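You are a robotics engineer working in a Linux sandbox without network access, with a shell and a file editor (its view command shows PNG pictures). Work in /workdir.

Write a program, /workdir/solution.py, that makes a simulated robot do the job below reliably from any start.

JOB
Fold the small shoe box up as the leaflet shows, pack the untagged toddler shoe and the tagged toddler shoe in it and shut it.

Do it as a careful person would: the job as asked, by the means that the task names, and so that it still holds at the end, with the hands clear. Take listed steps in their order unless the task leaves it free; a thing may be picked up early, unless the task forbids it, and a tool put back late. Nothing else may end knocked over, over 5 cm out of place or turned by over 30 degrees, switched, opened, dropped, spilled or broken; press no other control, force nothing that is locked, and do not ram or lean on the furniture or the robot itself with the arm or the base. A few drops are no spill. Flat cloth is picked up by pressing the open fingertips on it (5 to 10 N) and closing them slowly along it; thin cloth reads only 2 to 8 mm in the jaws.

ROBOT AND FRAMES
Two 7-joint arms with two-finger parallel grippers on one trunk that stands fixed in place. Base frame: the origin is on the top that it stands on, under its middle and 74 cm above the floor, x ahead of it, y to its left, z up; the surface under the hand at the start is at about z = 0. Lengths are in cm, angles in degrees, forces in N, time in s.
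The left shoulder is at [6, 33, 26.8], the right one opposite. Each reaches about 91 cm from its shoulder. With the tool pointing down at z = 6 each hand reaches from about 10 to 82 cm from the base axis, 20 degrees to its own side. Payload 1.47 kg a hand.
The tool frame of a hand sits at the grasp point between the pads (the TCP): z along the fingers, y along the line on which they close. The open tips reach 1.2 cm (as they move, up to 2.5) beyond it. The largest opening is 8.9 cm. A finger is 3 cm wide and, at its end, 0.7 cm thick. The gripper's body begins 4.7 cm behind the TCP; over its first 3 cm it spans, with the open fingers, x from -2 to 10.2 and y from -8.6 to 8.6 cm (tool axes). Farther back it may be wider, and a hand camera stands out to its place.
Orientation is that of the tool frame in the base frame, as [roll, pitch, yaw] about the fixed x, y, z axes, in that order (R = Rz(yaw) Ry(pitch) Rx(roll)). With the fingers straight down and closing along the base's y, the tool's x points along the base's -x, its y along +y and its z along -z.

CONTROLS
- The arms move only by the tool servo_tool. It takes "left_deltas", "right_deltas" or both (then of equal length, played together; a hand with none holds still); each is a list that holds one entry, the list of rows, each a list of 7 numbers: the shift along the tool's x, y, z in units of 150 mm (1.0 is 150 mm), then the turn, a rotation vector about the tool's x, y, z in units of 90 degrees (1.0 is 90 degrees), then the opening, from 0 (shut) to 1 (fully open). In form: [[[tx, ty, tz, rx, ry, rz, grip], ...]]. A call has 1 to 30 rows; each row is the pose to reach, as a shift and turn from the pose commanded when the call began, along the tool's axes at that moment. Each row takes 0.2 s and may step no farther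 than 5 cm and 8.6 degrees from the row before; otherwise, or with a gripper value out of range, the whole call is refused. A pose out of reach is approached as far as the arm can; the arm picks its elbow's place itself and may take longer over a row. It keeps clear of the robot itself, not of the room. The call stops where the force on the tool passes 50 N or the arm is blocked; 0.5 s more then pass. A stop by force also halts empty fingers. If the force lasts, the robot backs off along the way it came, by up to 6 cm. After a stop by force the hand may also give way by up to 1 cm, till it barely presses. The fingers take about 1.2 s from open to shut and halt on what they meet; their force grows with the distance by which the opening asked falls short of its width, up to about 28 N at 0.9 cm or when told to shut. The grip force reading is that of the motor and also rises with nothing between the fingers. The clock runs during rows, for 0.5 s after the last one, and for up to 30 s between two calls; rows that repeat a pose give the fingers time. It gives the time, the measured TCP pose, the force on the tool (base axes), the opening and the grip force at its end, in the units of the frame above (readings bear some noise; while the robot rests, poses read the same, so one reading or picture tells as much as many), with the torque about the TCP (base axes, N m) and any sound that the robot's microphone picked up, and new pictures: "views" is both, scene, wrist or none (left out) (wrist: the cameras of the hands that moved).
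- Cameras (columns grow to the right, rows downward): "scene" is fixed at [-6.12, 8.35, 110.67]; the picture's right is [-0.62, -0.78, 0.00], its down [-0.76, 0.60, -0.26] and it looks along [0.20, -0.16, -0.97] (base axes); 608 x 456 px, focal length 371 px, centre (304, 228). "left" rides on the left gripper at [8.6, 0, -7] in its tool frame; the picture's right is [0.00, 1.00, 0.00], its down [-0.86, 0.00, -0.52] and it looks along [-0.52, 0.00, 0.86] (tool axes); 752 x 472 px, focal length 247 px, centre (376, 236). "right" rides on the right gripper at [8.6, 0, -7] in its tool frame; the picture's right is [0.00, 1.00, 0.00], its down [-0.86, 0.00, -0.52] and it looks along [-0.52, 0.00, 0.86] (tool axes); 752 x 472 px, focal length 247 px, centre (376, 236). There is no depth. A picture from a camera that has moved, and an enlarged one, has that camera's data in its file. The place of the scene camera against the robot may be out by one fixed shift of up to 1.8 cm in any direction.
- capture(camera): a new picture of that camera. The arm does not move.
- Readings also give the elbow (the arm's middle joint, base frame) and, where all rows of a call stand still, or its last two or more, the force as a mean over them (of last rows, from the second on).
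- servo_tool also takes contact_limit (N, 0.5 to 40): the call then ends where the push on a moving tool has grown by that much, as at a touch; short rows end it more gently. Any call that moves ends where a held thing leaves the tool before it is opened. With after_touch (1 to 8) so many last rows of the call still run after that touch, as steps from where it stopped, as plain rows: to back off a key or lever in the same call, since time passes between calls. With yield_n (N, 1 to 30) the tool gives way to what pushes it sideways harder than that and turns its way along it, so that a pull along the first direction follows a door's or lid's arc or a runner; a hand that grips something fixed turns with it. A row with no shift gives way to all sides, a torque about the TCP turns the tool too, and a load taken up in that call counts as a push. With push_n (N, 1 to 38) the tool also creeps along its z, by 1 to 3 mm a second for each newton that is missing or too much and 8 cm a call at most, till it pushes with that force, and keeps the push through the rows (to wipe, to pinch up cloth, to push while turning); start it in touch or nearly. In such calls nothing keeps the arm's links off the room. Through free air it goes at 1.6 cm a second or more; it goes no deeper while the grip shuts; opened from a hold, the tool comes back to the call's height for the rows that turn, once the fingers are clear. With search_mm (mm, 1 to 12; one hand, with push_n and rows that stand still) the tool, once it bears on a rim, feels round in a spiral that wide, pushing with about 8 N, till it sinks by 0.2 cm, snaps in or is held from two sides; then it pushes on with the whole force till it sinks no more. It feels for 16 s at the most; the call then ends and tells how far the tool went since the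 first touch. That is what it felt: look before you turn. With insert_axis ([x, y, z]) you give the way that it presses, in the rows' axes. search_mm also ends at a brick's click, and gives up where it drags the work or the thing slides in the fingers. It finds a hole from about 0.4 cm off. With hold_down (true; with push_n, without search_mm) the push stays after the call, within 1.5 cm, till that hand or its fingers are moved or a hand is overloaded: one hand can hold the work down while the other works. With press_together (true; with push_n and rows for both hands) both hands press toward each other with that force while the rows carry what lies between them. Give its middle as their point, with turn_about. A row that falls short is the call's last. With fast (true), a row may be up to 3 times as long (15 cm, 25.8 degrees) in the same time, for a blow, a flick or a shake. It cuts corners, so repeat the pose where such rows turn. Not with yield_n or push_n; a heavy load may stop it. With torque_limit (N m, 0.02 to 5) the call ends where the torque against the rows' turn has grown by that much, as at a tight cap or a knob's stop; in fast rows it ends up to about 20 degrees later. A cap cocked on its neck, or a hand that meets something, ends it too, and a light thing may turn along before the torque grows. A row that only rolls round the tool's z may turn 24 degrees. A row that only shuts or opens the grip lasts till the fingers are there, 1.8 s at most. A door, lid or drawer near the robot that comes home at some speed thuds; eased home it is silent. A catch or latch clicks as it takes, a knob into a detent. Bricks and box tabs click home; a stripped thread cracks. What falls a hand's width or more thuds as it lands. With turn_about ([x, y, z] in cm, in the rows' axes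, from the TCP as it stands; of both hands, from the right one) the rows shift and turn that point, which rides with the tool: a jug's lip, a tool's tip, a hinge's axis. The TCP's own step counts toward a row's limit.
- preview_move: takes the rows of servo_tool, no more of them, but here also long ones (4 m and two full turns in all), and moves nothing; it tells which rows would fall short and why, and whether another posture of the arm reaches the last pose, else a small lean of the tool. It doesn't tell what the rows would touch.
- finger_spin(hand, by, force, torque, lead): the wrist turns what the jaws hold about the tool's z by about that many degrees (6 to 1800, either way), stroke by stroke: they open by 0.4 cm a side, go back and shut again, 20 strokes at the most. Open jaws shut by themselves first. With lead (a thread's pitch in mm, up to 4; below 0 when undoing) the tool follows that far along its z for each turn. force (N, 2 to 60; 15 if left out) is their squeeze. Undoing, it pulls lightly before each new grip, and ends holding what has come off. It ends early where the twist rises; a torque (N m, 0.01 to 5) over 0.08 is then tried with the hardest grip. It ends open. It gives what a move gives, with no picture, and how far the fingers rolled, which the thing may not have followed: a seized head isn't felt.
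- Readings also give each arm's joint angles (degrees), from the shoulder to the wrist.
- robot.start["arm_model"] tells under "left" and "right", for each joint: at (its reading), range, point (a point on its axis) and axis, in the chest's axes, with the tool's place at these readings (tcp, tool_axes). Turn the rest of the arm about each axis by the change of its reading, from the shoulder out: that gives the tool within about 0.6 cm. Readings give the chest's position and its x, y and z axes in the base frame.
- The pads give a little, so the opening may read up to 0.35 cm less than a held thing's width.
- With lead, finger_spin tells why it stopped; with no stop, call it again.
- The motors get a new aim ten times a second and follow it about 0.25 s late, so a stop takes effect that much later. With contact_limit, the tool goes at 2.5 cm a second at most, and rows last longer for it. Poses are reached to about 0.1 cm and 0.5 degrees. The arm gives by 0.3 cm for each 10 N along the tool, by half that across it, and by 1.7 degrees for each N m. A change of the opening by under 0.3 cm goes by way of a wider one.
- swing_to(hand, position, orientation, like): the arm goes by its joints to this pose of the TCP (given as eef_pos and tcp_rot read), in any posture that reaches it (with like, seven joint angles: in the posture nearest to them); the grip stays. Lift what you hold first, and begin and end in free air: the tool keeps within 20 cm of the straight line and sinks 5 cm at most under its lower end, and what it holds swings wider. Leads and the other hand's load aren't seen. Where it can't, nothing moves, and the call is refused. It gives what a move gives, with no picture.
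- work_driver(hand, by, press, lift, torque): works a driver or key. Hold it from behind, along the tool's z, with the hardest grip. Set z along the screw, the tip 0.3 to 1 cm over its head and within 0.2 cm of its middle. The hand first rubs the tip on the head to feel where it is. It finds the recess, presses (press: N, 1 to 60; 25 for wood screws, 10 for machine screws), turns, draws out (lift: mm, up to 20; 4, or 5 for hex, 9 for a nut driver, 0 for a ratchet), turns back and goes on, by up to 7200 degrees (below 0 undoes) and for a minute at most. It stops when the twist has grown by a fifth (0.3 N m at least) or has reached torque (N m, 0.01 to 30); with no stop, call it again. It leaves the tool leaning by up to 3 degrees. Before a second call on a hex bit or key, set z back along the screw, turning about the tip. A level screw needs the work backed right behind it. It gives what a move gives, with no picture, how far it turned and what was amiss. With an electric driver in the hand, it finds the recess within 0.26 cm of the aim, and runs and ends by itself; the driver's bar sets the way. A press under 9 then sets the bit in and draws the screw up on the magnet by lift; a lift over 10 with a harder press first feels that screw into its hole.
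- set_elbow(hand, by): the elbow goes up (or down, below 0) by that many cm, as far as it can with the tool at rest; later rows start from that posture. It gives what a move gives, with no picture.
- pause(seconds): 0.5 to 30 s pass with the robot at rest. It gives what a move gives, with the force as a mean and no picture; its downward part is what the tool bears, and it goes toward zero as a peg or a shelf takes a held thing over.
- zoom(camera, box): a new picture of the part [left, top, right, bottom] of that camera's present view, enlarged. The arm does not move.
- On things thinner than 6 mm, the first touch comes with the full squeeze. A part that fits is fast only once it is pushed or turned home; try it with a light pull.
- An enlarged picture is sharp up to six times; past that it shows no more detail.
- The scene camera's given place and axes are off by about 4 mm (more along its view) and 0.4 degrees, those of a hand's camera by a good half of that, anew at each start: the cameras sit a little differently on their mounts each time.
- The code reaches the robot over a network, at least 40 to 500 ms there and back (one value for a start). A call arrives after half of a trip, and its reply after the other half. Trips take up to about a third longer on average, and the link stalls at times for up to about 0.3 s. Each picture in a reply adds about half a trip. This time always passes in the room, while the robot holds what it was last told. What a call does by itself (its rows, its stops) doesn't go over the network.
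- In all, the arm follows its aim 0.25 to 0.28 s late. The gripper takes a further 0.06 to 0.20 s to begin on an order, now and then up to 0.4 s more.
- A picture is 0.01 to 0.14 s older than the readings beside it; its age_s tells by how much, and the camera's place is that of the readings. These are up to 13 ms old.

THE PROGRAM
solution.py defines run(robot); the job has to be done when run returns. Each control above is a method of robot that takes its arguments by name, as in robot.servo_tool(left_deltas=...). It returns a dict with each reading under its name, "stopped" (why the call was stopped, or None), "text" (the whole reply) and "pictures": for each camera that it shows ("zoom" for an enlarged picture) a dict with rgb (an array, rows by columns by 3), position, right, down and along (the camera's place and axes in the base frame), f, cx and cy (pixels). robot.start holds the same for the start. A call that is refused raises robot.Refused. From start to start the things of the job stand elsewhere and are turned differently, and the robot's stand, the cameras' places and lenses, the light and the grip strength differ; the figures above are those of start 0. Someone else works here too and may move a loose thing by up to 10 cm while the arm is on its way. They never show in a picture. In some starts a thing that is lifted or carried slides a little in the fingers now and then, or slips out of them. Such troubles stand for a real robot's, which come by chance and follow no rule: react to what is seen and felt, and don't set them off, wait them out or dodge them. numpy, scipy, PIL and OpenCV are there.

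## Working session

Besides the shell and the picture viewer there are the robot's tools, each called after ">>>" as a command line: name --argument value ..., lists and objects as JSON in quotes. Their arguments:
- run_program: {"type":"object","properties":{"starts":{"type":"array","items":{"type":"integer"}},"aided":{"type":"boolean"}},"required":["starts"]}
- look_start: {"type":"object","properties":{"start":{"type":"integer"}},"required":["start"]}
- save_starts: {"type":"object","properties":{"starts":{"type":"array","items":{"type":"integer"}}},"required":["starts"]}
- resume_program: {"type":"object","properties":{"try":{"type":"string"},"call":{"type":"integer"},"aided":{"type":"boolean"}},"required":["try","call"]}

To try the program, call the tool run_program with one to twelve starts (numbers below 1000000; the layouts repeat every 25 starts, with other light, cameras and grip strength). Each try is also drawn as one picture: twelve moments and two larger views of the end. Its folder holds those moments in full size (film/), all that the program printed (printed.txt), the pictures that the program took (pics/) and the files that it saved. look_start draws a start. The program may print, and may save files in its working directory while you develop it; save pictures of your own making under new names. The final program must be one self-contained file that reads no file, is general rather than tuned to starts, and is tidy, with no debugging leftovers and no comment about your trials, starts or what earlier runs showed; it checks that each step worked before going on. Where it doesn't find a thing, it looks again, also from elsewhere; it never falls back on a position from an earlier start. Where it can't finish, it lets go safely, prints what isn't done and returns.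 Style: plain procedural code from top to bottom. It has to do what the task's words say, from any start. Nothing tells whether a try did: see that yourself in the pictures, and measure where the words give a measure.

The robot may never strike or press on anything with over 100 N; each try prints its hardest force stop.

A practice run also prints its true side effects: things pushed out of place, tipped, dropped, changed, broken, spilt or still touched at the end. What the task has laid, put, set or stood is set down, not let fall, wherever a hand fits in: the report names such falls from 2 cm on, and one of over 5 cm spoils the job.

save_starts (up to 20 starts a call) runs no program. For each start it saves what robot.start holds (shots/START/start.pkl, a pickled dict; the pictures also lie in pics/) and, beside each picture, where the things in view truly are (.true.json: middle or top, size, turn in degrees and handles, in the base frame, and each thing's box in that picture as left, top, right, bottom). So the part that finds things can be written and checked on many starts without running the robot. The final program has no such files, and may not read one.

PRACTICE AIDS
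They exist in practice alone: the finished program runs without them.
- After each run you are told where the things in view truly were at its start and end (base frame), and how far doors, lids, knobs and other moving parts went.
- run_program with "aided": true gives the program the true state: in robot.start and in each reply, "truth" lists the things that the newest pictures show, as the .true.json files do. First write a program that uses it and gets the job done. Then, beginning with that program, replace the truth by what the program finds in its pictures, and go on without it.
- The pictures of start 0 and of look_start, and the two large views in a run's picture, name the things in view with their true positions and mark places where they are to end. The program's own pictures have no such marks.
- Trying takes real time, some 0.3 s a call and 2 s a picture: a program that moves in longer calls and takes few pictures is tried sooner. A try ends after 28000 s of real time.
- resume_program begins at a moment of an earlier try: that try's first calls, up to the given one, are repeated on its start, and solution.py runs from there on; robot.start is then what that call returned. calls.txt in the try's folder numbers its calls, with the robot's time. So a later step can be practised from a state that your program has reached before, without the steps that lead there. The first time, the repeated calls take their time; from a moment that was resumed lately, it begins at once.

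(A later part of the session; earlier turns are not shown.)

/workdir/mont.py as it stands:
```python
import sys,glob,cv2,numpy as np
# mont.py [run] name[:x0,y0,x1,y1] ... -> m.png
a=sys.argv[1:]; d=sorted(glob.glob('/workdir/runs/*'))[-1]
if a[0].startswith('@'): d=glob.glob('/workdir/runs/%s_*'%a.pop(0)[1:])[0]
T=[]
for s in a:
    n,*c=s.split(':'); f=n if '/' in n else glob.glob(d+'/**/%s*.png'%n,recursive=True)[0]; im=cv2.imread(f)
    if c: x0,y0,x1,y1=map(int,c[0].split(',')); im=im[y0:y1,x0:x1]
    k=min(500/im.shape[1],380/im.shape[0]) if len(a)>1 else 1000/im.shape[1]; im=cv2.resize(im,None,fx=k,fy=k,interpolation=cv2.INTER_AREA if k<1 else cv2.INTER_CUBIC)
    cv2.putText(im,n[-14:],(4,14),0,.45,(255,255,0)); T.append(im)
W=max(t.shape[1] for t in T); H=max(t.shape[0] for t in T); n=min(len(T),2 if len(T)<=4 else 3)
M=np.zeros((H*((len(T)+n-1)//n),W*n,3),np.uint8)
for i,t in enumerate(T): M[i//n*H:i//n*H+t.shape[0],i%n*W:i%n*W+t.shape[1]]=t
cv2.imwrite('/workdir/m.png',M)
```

>>> run_program --starts '[0,1,3,5,6,8]' --aided true

```text
start 0: the program crashed; ended at 26 s after 17 calls; force stops 0; side effects: none; picture: runs/056_start0/film.png
truly, at the start (base frame, cm): small shoe box middle [17.5, -9.6, 0.1], turned -92.0 degrees; untagged toddler shoe middle [7.9, 19.0, 2.6], turned 142.0 degrees; small shoe box inside top [17.9, -9.7, 0.2], turned -92.0 degrees; tagged toddler shoe middle [21.3, -38.2, 2.6], turned 142.0 degrees; small shoe box tuck flap middle [43.6, -10.4, 0.1], turned to -0.0 degrees (shut 90.0, open 0.0); small shoe box left lid wing middle [35.5, -0.5, 0.1], turned to 0.0 degrees (shut 90.0, open 0.0); small shoe box lid middle [35.2, -10.1, 0.1], turned to -0.0 degrees (shut 90.0, open 0.0); small shoe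 box left back ear middle [26.5, 0.5, 0.1], turned to 0.0 degrees (shut 90.0, open 0.0); small shoe box back wall middle [26.4, -9.9, 0.1], turned to -0.0 degrees (shut 90.0, open 0.0); small shoe box right lid wing middle [35.0, -19.8, 0.1], turned to 0.0 degrees (shut 90.0, open 0.0); heel light middle [15.5, -94.0, 0.9], turned -95.0 degrees; packed blue carton middle [54.7, 31.5, 11.0], turned -92.0 degrees; cell lid middle [22.5, -94.0, 0.5], turned -90.0 degrees; shank middle [5.5, -99.0, 0.5], turned -98.0 degrees; small shoe box right back ear middle [25.9, -20.3, 0.1], turned to 0.0 degrees (shut 90.0, open 0.0); small shoe box left outer wall middle [17.8, 1.6, 0.1], turned to -0.0 degrees (shut 90.0, open 0.0)
truly, at the end (base frame, cm): small shoe box middle [17.5, -9.6, 0.1], turned -92.0 degrees; untagged toddler shoe middle [7.9, 19.0, 2.6], turned 142.0 degrees; small shoe box inside top [17.9, -9.7, 0.2], turned -92.0 degrees; tagged toddler shoe middle [21.3, -38.2, 2.6], turned 142.0 degrees; box leaflet middle [49.1, -41.5, 13.3], turned -98.0 degrees; packed blue carton middle [54.7, 31.5, 11.0], turned -92.0 degrees; small shoe box right inner wall middle [17.0, -27.8, 0.1], turned to 0.0 degrees (shut 90.0, open 0.0); packed blue carton middle [54.5, 32.0, 3.7], turned -87.0 degrees; small shoe box right back ear middle [25.9, -20.3, 0.1], turned to 0.0 degrees (shut 90.0, open 0.0); small shoe box right wall top middle [17.1, -24.4, 0.1], turned to 0.0 degrees (shut 90.0, open 0.0); small shoe box left inner wall middle [18.0, 8.5, 0.1], turned to 0.0 degrees (shut 90.0, open 0.0)
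truly, parts that move: small shoe box tuck flap turns from 90 (shut) to 0 (open) degrees: -0 at the start, -0 to -0 on the way, -0 at the end; small shoe box left lid wing turns from 90 (shut) to 0 (open) degrees: 0 at the start, 0 to 0 on the way, 0 at the end; small shoe box lid turns from 90 (shut) to 0 (open) degrees: -0 at the start, -0 to -0 on the way, -0 at the end; small shoe box left back ear turns from 90 (shut) to 0 (open) degrees: 0 at the start, 0 to 0 on the way, 0 at the end; small shoe box back wall turns from 90 (shut) to 0 (open) degrees: -0 at the start, -0 to -0 on the way, -0 at the end; small shoe box right lid wing turns from 90 (shut) to 0 (open) degrees: 0 at the start, 0 to 0 on the way, 0 at the end; small shoe box right back ear turns from 90 (shut) to 0 (open) degrees: 0 at the start, 0 to 0 on the way, 0 at the end; small shoe box left outer wall turns from 90 (shut) to 0 (open) degrees: -0 at the start, -0 to -0 on the way, -0 at the end
Traceback (most recent call last):
  File "solution.py", line 969, in run
    transfer(h, (A(x, y, 40), frame(-Z, way), 1))
    ~~~~~~~~^^^^^^^^^^^^^^^^^^^^^^^^^^^^^^^^^^^^^
  File "solution.py", line 423, in transfer
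    raise Stuck('the %s arm met something' % h)
<run_path>.Stuck: the left arm met something

start 1: the program ran to its end; ended at 29 s after 22 calls; force stops 0; side effects: none; picture: runs/056_start1/film.png
truly, at the start (base frame, cm): small shoe box middle [24.3, 4.8, 0.1], turned 169.0 degrees; untagged toddler shoe middle [24.7, 33.3, 2.6], turned 138.0 degrees; small shoe box inside top [24.3, 4.4, 0.2], turned 169.0 degrees; tagged toddler shoe middle [25.0, -42.8, 2.6], turned -26.0 degrees; box leaflet middle [48.7, -28.1, 13.3], turned -102.0 degrees; small shoe box left lid wing middle [30.5, -14.5, 0.1], turned to 0.0 degrees (shut 90.0, open 0.0); small shoe box left back ear middle [32.9, -5.7, 0.1], turned to 0.0 degrees (shut 90.0, open 0.0); small shoe box left inner wall middle [42.1, 1.5, 0.1], turned to 0.0 degrees (shut 90.0, open 0.0); small shoe box left wall top middle [38.8, 2.1, 0.1], turned to 0.0 degrees (shut 90.0, open 0.0); small shoe box left outer wall middle [35.4, 2.7, 0.1], turned to -0.0 degrees (shut 90.0, open 0.0); small shoe box lid middle [21.0, -12.5, 0.1], turned to -0.0 degrees (shut 90.0, open 0.0); small shoe box back wall middle [22.7, -3.9, 0.1], turned to -0.0 degrees (shut 90.0, open 0.0); small shoe box left front ear middle [36.2, 11.5, 0.1], turned to -0.0 degrees (shut 90.0, open 0.0); small shoe box tuck flap middle [19.5, -20.9, 0.1], turned to -0.0 degrees (shut 90.0, open 0.0); small shoe box front wall middle [26.0, 13.5, 0.1], turned to 0.0 degrees (shut 90.0, open 0.0); packed blue carton middle [54.7, 41.5, 11.0], turned -92.0 degrees
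truly, at the end (base frame, cm): small shoe box middle [24.3, 4.8, 0.1], turned 169.0 degrees; untagged toddler shoe middle [24.7, 33.3, 2.6], turned 138.0 degrees; small shoe box inside top [24.3, 4.4, 0.2], turned 169.0 degrees; tagged toddler shoe middle [25.0, -42.8, 2.6], turned -26.0 degrees; box leaflet middle [48.7, -28.1, 13.3], turned -102.0 degrees; small shoe box left front ear middle [36.2, 11.5, 0.1], turned to -0.0 degrees (shut 90.0, open 0.0); small shoe box front wall middle [26.0, 13.5, 0.1], turned to 0.0 degrees (shut 90.0, open 0.0); small shoe box left outer wall middle [35.4, 2.7, 0.1], turned to -0.0 degrees (shut 90.0, open 0.0); small shoe box left wall top middle [38.8, 2.1, 0.1], turned to 0.0 degrees (shut 90.0, open 0.0); small shoe box left inner wall middle [42.1, 1.5, 0.1], turned to 0.0 degrees (shut 90.0, open 0.0); small shoe box right front ear middle [15.8, 15.4, 0.1], turned to -0.0 degrees (shut 90.0, open 0.0); small shoe box left back ear middle [32.9, -5.7, 0.1], turned to 0.0 degrees (shut 90.0, open 0.0); small shoe box back wall middle [22.7, -3.9, 0.1], turned to -0.0 degrees (shut 90.0, open 0.0); small shoe box right outer wall middle [13.2, 7.0, 0.1], turned to -0.0 degrees (shut 90.0, open 0.0)
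truly, parts that move: small shoe box left lid wing turns from 90 (shut) to 0 (open) degrees: 0 at the start, 0 to 0 on the way, 0 at the end; small shoe box left back ear turns from 90 (shut) to 0 (open) degrees: 0 at the start, 0 to 0 on the way, 0 at the end; small shoe box left inner wall turns from 90 (shut) to 0 (open) degrees: 0 at the start, 0 to 0 on the way, 0 at the end; small shoe box left wall top turns from 90 (shut) to 0 (open) degrees: 0 at the start, 0 to 0 on the way, 0 at the end; small shoe box left outer wall turns from 90 (shut) to 0 (open) degrees: -0 at the start, -0 to -0 on the way, -0 at the end; small shoe box lid turns from 90 (shut) to 0 (open) degrees: -0 at the start, -0 to -0 on the way, -0 at the end; small shoe box back wall turns from 90 (shut) to 0 (open) degrees: -0 at the start, -0 to -0 on the way, -0 at the end; small shoe box left front ear turns from 90 (shut) to 0 (open) degrees: -0 at the start, -0 to -0 on the way, -0 at the end
wall clock 1797928131.4986784 1797928176.357415 sim 28.9

start 3: the program ran to its end; ended at 29 s after 22 calls; force stops 0; side effects: none; picture: runs/056_start3/film.png
truly, at the start (base frame, cm): small shoe box middle [1.4, 16.4, 0.1], turned -82.0 degrees; untagged toddler shoe middle [28.9, 31.4, 2.6], turned 81.0 degrees; small shoe box inside top [1.8, 16.5, 0.2], turned -82.0 degrees; tagged toddler shoe middle [18.9, -9.1, 2.6], turned 171.0 degrees; packed blue carton middle [49.7, 56.5, 11.0], turned -92.0 degrees; box leaflet middle [44.4, -17.2, 13.3], turned -95.0 degrees; packed blue carton middle [49.5, 57.0, 3.7], turned -87.0 degrees; small shoe box tuck flap middle [27.3, 20.1, 0.1], turned to -0.0 degrees (shut 90.0, open 0.0); small shoe box right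 lid wing middle [20.3, 9.3, 0.1], turned to 0.0 degrees (shut 90.0, open 0.0); small shoe box lid middle [18.9, 18.9, 0.1], turned to -0.0 degrees (shut 90.0, open 0.0); small shoe box right back ear middle [11.5, 7.4, 0.1], turned to 0.0 degrees (shut 90.0, open 0.0); small shoe box left lid wing middle [17.7, 28.5, 0.1], turned to 0.0 degrees (shut 90.0, open 0.0)
truly, at the end (base frame, cm): small shoe box middle [1.4, 16.4, 0.1], turned -82.0 degrees; untagged toddler shoe middle [28.9, 31.4, 2.6], turned 81.0 degrees; small shoe box inside top [1.8, 16.5, 0.2], turned -82.0 degrees; tagged toddler shoe middle [18.9, -9.1, 2.6], turned 171.0 degrees; small shoe box tuck flap middle [27.3, 20.1, 0.1], turned to -0.0 degrees (shut 90.0, open 0.0); box leaflet middle [44.4, -17.2, 13.3], turned -95.0 degrees; small shoe box right lid wing middle [20.3, 9.3, 0.1], turned to 0.0 degrees (shut 90.0, open 0.0); small shoe box lid middle [18.9, 18.9, 0.1], turned to -0.0 degrees (shut 90.0, open 0.0)
truly, parts that move: small shoe box tuck flap turns from 90 (shut) to 0 (open) degrees: -0 at the start, -0 to -0 on the way, -0 at the end; small shoe box right lid wing turns from 90 (shut) to 0 (open) degrees: 0 at the start, 0 to 0 on the way, 0 at the end; small shoe box lid turns from 90 (shut) to 0 (open) degrees: -0 at the start, -0 to -0 on the way, -0 at the end; small shoe box right back ear turns from 90 (shut) to 0 (open) degrees: 0 at the start, 0 to 0 on the way, 0 at the end; small shoe box left lid wing turns from 90 (shut) to 0 (open) degrees: 0 at the start, 0 to 0 on the way, 0 at the end; small shoe box back wall turns from 90 (shut) to 0 (open) degrees: -0 at the start, -0 to -0 on the way, -0 at the end
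wall clock 1797928154.786083 1797928198.0911872 sim 28.6

start 5: the program ran to its end; ended at 25 s after 19 calls; force stops 0; side effects: none; picture: runs/056_start5/film.png
truly, at the start (base frame, cm): small shoe box middle [2.5, 16.7, 0.1], turned -93.0 degrees; untagged toddler shoe middle [15.8, 46.5, 2.6], turned -124.0 degrees; small shoe box inside top [2.9, 16.7, 0.2], turned -93.0 degrees; tagged toddler shoe middle [21.3, -10.4, 2.6], turned -58.0 degrees; box leaflet middle [46.5, -10.1, 13.3], turned -89.0 degrees; small shoe box tuck flap middle [28.6, 15.2, 0.1], turned to -0.0 degrees (shut 90.0, open 0.0); small shoe box right lid wing middle [19.7, 6.0, 0.1], turned to 0.0 degrees (shut 90.0, open 0.0); small shoe box lid middle [20.2, 15.7, 0.1], turned to -0.0 degrees (shut 90.0, open 0.0); small shoe box left lid wing middle [20.8, 25.3, 0.1], turned to 0.0 degrees (shut 90.0, open 0.0); small shoe box right back ear middle [10.6, 5.8, 0.1], turned to 0.0 degrees (shut 90.0, open 0.0); small shoe box back wall middle [11.4, 16.2, 0.1], turned to -0.0 degrees (shut 90.0, open 0.0); small shoe box left inner wall middle [3.5, 34.8, 0.1], turned to 0.0 degrees (shut 90.0, open 0.0)
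truly, at the end (base frame, cm): small shoe box middle [2.5, 16.7, 0.1], turned -93.0 degrees; untagged toddler shoe middle [15.8, 46.5, 2.6], turned -124.0 degrees; small shoe box inside top [2.9, 16.7, 0.2], turned -93.0 degrees; tagged toddler shoe middle [21.3, -10.4, 2.6], turned -58.0 degrees; small shoe box tuck flap middle [28.6, 15.2, 0.1], turned to -0.0 degrees (shut 90.0, open 0.0); box leaflet middle [46.5, -10.1, 13.3], turned -89.0 degrees; small shoe box lid middle [20.2, 15.7, 0.1], turned to -0.0 degrees (shut 90.0, open 0.0); small shoe box right lid wing middle [19.7, 6.0, 0.1], turned to 0.0 degrees (shut 90.0, open 0.0); small shoe box left lid wing middle [20.8, 25.3, 0.1], turned to 0.0 degrees (shut 90.0, open 0.0)
truly, parts that move: small shoe box tuck flap turns from 90 (shut) to 0 (open) degrees: -0 at the start, -0 to -0 on the way, -0 at the end; small shoe box right lid wing turns from 90 (shut) to 0 (open) degrees: 0 at the start, 0 to 0 on the way, 0 at the end; small shoe box lid turns from 90 (shut) to 0 (open) degrees: -0 at the start, -0 to -0 on the way, -0 at the end; small shoe box left lid wing turns from 90 (shut) to 0 (open) degrees: 0 at the start, 0 to 0 on the way, 0 at the end; small shoe box right back ear turns from 90 (shut) to 0 (open) degrees: 0 at the start, 0 to 0 on the way, 0 at the end; small shoe box back wall turns from 90 (shut) to 0 (open) degrees: -0 at the start, -0 to -0 on the way, -0 at the end; small shoe box left inner wall turns from 90 (shut) to 0 (open) degrees: 0 at the start, 0 to 0 on the way, 0 at the end; small shoe box left back ear turns from 90 (shut) to 0 (open) degrees: 0 at the start, 0 to 0 on the way, 0 at the end
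wall clock 1797928133.2697232 1797928172.3059177 sim 24.8

start 6: the program ran to its end; ended at 29 s after 21 calls; force stops 0; side effects: none; picture: runs/056_start6/film.png
truly, at the start (base frame, cm): small shoe box middle [4.7, 18.1, 0.1], turned -88.0 degrees; untagged toddler shoe middle [9.7, 52.7, 2.6], turned 152.0 degrees; small shoe box inside top [5.1, 18.1, 0.2], turned -88.0 degrees; tagged toddler shoe middle [16.3, -16.3, 2.6], turned 32.0 degrees; box leaflet middle [43.6, -16.5, 13.3], turned -94.0 degrees; small shoe box tuck flap middle [30.8, 19.0, 0.1], turned to -0.0 degrees (shut 90.0, open 0.0); small shoe box right lid wing middle [22.8, 9.1, 0.1], turned to 0.0 degrees (shut 90.0, open 0.0); small shoe box left inner wall middle [4.0, 36.2, 0.1], turned to 0.0 degrees (shut 90.0, open 0.0); small shoe box lid middle [22.3, 18.7, 0.1], turned to -0.0 degrees (shut 90.0, open 0.0); small shoe box left wall top middle [4.1, 32.8, 0.1], turned to 0.0 degrees (shut 90.0, open 0.0); small shoe box right back ear middle [13.8, 8.0, 0.1], turned to 0.0 degrees (shut 90.0, open 0.0); small shoe box left lid wing middle [22.1, 28.4, 0.1], turned to 0.0 degrees (shut 90.0, open 0.0); small shoe box back wall middle [13.6, 18.4, 0.1], turned to -0.0 degrees (shut 90.0, open 0.0); small shoe box left outer wall middle [4.2, 29.4, 0.1], turned to -0.0 degrees (shut 90.0, open 0.0); small shoe box left back ear middle [13.0, 28.8, 0.1], turned to 0.0 degrees (shut 90.0, open 0.0); small shoe box left front ear middle [-4.5, 28.1, 0.1], turned to -0.0 degrees (shut 90.0, open 0.0)
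truly, at the end (base frame, cm): small shoe box middle [4.7, 18.1, 0.1], turned -88.0 degrees; untagged toddler shoe middle [9.7, 52.7, 2.6], turned 152.0 degrees; small shoe box inside top [5.1, 18.1, 0.2], turned -88.0 degrees; tagged toddler shoe middle [16.3, -16.3, 2.6], turned 32.0 degrees; small shoe box tuck flap middle [30.8, 19.0, 0.1], turned to -0.0 degrees (shut 90.0, open 0.0); small shoe box right lid wing middle [22.8, 9.1, 0.1], turned to 0.0 degrees (shut 90.0, open 0.0); box leaflet middle [43.6, -16.5, 13.3], turned -94.0 degrees; small shoe box lid middle [22.3, 18.7, 0.1], turned to -0.0 degrees (shut 90.0, open 0.0); small shoe box right back ear middle [13.8, 8.0, 0.1], turned to 0.0 degrees (shut 90.0, open 0.0); small shoe box left lid wing middle [22.1, 28.4, 0.1], turned to 0.0 degrees (shut 90.0, open 0.0); small shoe box back wall middle [13.6, 18.4, 0.1], turned to -0.0 degrees (shut 90.0, open 0.0)
truly, parts that move: small shoe box tuck flap turns from 90 (shut) to 0 (open) degrees: -0 at the start, -0 to -0 on the way, -0 at the end; small shoe box right lid wing turns from 90 (shut) to 0 (open) degrees: 0 at the start, 0 to 0 on the way, 0 at the end; small shoe box left inner wall turns from 90 (shut) to 0 (open) degrees: 0 at the start, 0 to 0 on the way, 0 at the end; small shoe box lid turns from 90 (shut) to 0 (open) degrees: -0 at the start, -0 to -0 on the way, -0 at the end; small shoe box left wall top turns from 90 (shut) to 0 (open) degrees: 0 at the start, 0 to 0 on the way, 0 at the end; small shoe box right back ear turns from 90 (shut) to 0 (open) degrees: 0 at the start, 0 to 0 on the way, 0 at the end; small shoe box left lid wing turns from 90 (shut) to 0 (open) degrees: 0 at the start, 0 to 0 on the way, 0 at the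 end; small shoe box back wall turns from 90 (shut) to 0 (open) degrees: -0 at the start, -0 to -0 on the way, -0 at the end
wall clock 1797928131.9452155 1797928178.1497743 sim 28.6

start 8: the program crashed; ended at 27 s after 17 calls; force stops 0; side effects: none; picture: runs/056_start8/film.png
truly, at the start (base frame, cm): small shoe box middle [11.3, -14.2, 0.1], turned -88.0 degrees; untagged toddler shoe middle [18.3, 14.1, 2.6], turned -162.0 degrees; tagged toddler shoe middle [21.2, -37.6, 2.6], turned -67.0 degrees; small shoe box tuck flap middle [37.4, -13.1, 0.1], turned to -0.0 degrees (shut 90.0, open 0.0); small shoe box left lid wing middle [28.7, -3.8, 0.1], turned to 0.0 degrees (shut 90.0, open 0.0); small shoe box lid middle [29.0, -13.5, 0.1], turned to -0.0 degrees (shut 90.0, open 0.0); small shoe box right lid wing middle [29.5, -23.1, 0.1], turned to 0.0 degrees (shut 90.0, open 0.0); small shoe box back wall middle [20.2, -13.9, 0.1], turned to -0.0 degrees (shut 90.0, open 0.0); heel light middle [15.5, -94.0, 0.9], turned -95.0 degrees; cell lid middle [22.5, -94.0, 0.5], turned -90.0 degrees; shank middle [5.5, -99.0, 0.5], turned -98.0 degrees; small shoe box right back ear middle [20.5, -24.2, 0.1], turned to 0.0 degrees (shut 90.0, open 0.0); box leaflet middle [48.3, -44.4, 13.3], turned -86.0 degrees; cell rest middle [29.0, -94.0, 0.8], turned -90.0 degrees; packed blue carton middle [54.7, 31.5, 11.0], turned -92.0 degrees; small shoe box left outer wall middle [10.8, -3.0, 0.1], turned to -0.0 degrees (shut 90.0, open 0.0)
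truly, at the end (base frame, cm): small shoe box middle [11.3, -14.2, 0.1], turned -88.0 degrees; untagged toddler shoe middle [18.3, 14.1, 2.6], turned -162.0 degrees; small shoe box inside top [11.7, -14.2, 0.2], turned -88.0 degrees; tagged toddler shoe middle [21.2, -37.6, 2.6], turned -67.0 degrees; box leaflet middle [48.3, -44.4, 13.3], turned -86.0 degrees; packed blue carton middle [54.7, 31.5, 11.0], turned -92.0 degrees; small shoe box right lid wing middle [29.5, -23.1, 0.1], turned to 0.0 degrees (shut 90.0, open 0.0); packed blue carton middle [54.5, 32.0, 3.7], turned -87.0 degrees; small shoe box right back ear middle [20.5, -24.2, 0.1], turned to 0.0 degrees (shut 90.0, open 0.0); small shoe box right inner wall middle [12.1, -32.3, 0.1], turned to 0.0 degrees (shut 90.0, open 0.0)
truly, parts that move: small shoe box tuck flap turns from 90 (shut) to 0 (open) degrees: -0 at the start, -0 to -0 on the way, -0 at the end; small shoe box left lid wing turns from 90 (shut) to 0 (open) degrees: 0 at the start, 0 to 0 on the way, 0 at the end; small shoe box lid turns from 90 (shut) to 0 (open) degrees: -0 at the start, -0 to -0 on the way, -0 at the end; small shoe box right lid wing turns from 90 (shut) to 0 (open) degrees: 0 at the start, 0 to 0 on the way, 0 at the end; small shoe box back wall turns from 90 (shut) to 0 (open) degrees: -0 at the start, -0 to -0 on the way, -0 at the end; small shoe box right back ear turns from 90 (shut) to 0 (open) degrees: 0 at the start, 0 to 0 on the way, 0 at the end; small shoe box left outer wall turns from 90 (shut) to 0 (open) degrees: -0 at the start, -0 to -0 on the way, -0 at the end; small shoe box left back ear turns from 90 (shut) to 0 (open) degrees: 0 at the start, 0 to 0 on the way, 0 at the end
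Traceback (most recent call last):
  File "solution.py", line 969, in run
    transfer(h, (A(x, y, 40), frame(-Z, way), 1))
    ~~~~~~~~^^^^^^^^^^^^^^^^^^^^^^^^^^^^^^^^^^^^^
  File "solution.py", line 423, in transfer
    raise Stuck('the %s arm met something' % h)
<run_path>.Stuck: the left arm met something
```

```bash
cd /workdir/runs; tail -qn1 $(ls -d * | tail -6 | sed 's,$,/printed.txt,')
```

```text
<run_path>.Stuck: the left arm met something
wall clock 1797928131.4986784 1797928176.357415 sim 28.9
wall clock 1797928154.786083 1797928198.0911872 sim 28.6
wall clock 1797928133.2697232 1797928172.3059177 sim 24.8
wall clock 1797928131.9452155 1797928178.1497743 sim 28.6
<run_path>.Stuck: the left arm met something
```

```bash
cd /workdir
python3 - <<'E'
import json,numpy as np
for s in (0,8):
    L=[json.loads(l) for l in open('/workdir/runs/056_start%d/log.jsonl'%s)]
    for l in L[-4:]:
        r=l['r']; print(l['n'],l['name'],np.round(l['kw'].get('like',[])),r.get('left_joint angles'),r.get('left_eef_pos'),r.get('left_elbow'),r.get('stopped'))
    print(L[-1]['r']['text'][:400])
E
python3 mont.py runs/056_start0/film/$(ls runs/056_start0/film | tail -1) runs/056_start8/film/$(ls runs/056_start8/film | tail -1); ls runs/056_start3/pics runs/056_start3/film
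```

```text
14 swing_to [-16. -41.  -0. 123.  -0.  98. -16.] [6.2, -39.2, 0.2, 122.2, 0.2, 97.1, 6.3] [31.99, 29.99, 39.99] [-8.43, 34.39, 53.05] None
15 capture [] None None None None
16 swing_to [ 20. -37.   0. 121.   0.  96. -39.] [20.7, -36.4, 0.0, 120.4, 0.1, 96.3, -39.5] [31.8, 23.24, 40.06] [-6.45, 37.56, 53.29] None
17 swing_to [ 35. -34.   0. 119.   0.  95. -85.] [16.5, -36.5, 2.5, 120.3, 1.5, 96.3, -42.7] [31.84, 23.25, 40.15] [-6.51, 36.4, 53.51] stopped (left hand): the arm was blocked (forearm on something outside); the commanded pose is now the measured one
t: 25.9
left_eef_pos: [31.84, 23.25, 40.15]
left_tcp_rot: [179.9, 0.1, -61.4]
left_wrist_force: [-0.4, 0.2, 0.4]
left_wrist_torque: [0.02, -0.01, 0.0]
left_width: 8.88
left_gripper_force: 0.0
left_joint angles: [16.5, -36.5, 2.5, 120.3, 1.5, 96.3, -42.7]
left_elbow: [-6.51, 36.4, 53.51]
right_eef_pos: [30.0, -40.05, 39.99]
right_tcp_rot: [180.0, 0.1, -0.1]
right_wrist_force: [0.8, 0.3, 0.5]
right_
14 swing_to [-16. -41.  -0. 123.   0.  98. -16.] [6.4, -39.2, 0.1, 122.2, 0.1, 97.0, 6.2] [32.03, 29.99, 39.96] [-8.45, 34.31, 52.81] None
15 capture [] None None None None
16 swing_to [ 21. -37.   0. 121.   0.  96. -40.] [20.6, -36.5, 0.0, 120.5, 0.2, 96.1, -39.7] [31.8, 23.23, 40.08] [-6.68, 37.74, 53.55] None
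17 swing_to [ 35. -34.   0. 119.   0.  95. -85.] [16.8, -36.6, 2.3, 120.4, 1.5, 96.2, -42.6] [31.81, 23.27, 40.15] [-6.91, 36.55, 53.33] stopped (left hand): the arm was blocked (forearm on something outside); the commanded pose is now the measured one
t: 27.1
left_eef_pos: [31.81, 23.27, 40.15]
left_tcp_rot: [179.9, -0.1, -61.4]
left_wrist_force: [-0.3, -0.2, 0.3]
left_wrist_torque: [-0.05, -0.03, 0.02]
left_width: 8.89
left_gripper_force: 0.1
left_joint angles: [16.8, -36.6, 2.3, 120.4, 1.5, 96.2, -42.6]
left_elbow: [-6.91, 36.55, 53.33]
right_eef_pos: [30.0, -40.02, 40.0]
right_tcp_rot: [-179.9, 0.0, 0.0]
right_wrist_force: [-0.3, 0.3, 0.4]
r
runs/056_start3/film:
00_0s.png
01_6s.png
02_6s.png
03_12s.png
04_12s.png
05_18s.png
06_18s.png
07_23s.png
08_23s.png
09_29s.png
10_29s.png
11_29s.png

runs/056_start3/pics:
000_left.json
000_left.png
000_right.json
000_right.png
000_scene.json
000_scene.png
007_left.json
007_left.png
009_right.json
009_right.png
014_right.json
014_right.png
017_right.json
017_right.png
022_left.json
022_left.png
027_left.json
027_left.png
```

View /workdir/m.png

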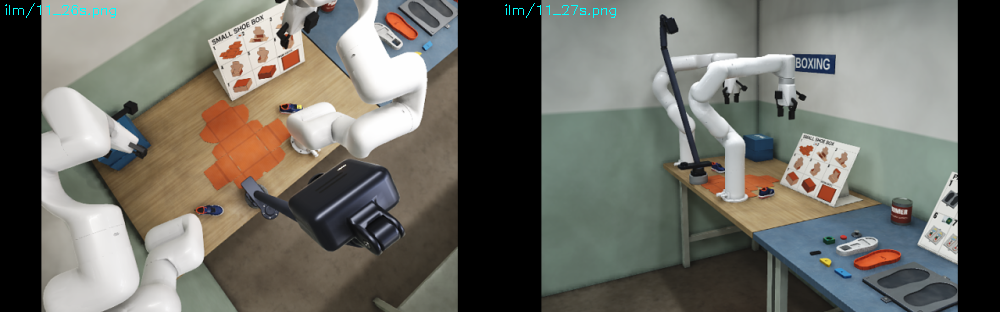

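```bash
cd /workdir/dev
cat > data.py <<'E'
import json,glob,cv2,numpy as np
def load(run):
    """captures of a run: dict(rgb,cam...,name,n,truth,reply)"""
    d=glob.glob('/workdir/runs/%s*'%run)[0]; L=[json.loads(l) for l in open(d+'/log.jsonl')]
    F=sorted(glob.glob(d+'/pics/*.png'),key=lambda f:int(f.split('/')[-1].split('_')[0])); C=[l for l in L if l['name']=='capture']; F=F[len(F)-len(C):]; out=[]
    for l,f in zip(C,F):
        assert f.endswith(l['kw']['camera']+'.png'),(f,l['kw'])
        if l['kw']['camera']=='scene': continue
        p=json.load(open(f[:-3]+'json')); p.update(file=f,name=l['kw']['camera'],n=l['n'],truth=l['r'].get('truth',[])); out.append(p)
    return out,L
def rgb(p): return cv2.imread(p['file'])[...,::-1].copy()
E
python3 - <<'E'
import sys; sys.path.insert(0,'/workdir/dev')
from data import *
T=[];H=[]
for s in (0,1,3,5,6,8):
    P,_=load('056_start%d'%s); row=[]
    for p in (P[0],P[1],P[2]):
        im=rgb(p); row.append(cv2.resize(im[...,::-1],(376,236),interpolation=cv2.INTER_AREA))
    im=np.vstack([rgb(p)[:410] for p in P if p['name']=='right']); l=np.log(cv2.GaussianBlur(im.astype(np.float32),(0,0),1)+8)
    a=l[...,0]-l[...,1]; b=l[...,1]-l[...,2]; h=np.histogram2d(b.ravel(),a.ravel(),(236,236),((-.8,1.2),(-.8,1.6)))[0]; h=np.uint8(np.clip(np.log1p(h)*30,0,255))[::-1]; h=cv2.cvtColor(h.copy(),cv2.COLOR_GRAY2BGR)
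    for v in (0,.5,1): cv2.line(h,(int((v+.8)/2.4*236),0),(int((v+.8)/2.4*236),236),(0,0,160)); cv2.line(h,(0,235-int((v+.8)/2*236)),(236,235-int((v+.8)/2*236)),(0,0,160))
    T.append(np.hstack(row+[h]))
cv2.imwrite('/workdir/m.png',np.vstack(T[:5]))
E
```

```text
(no output)
```

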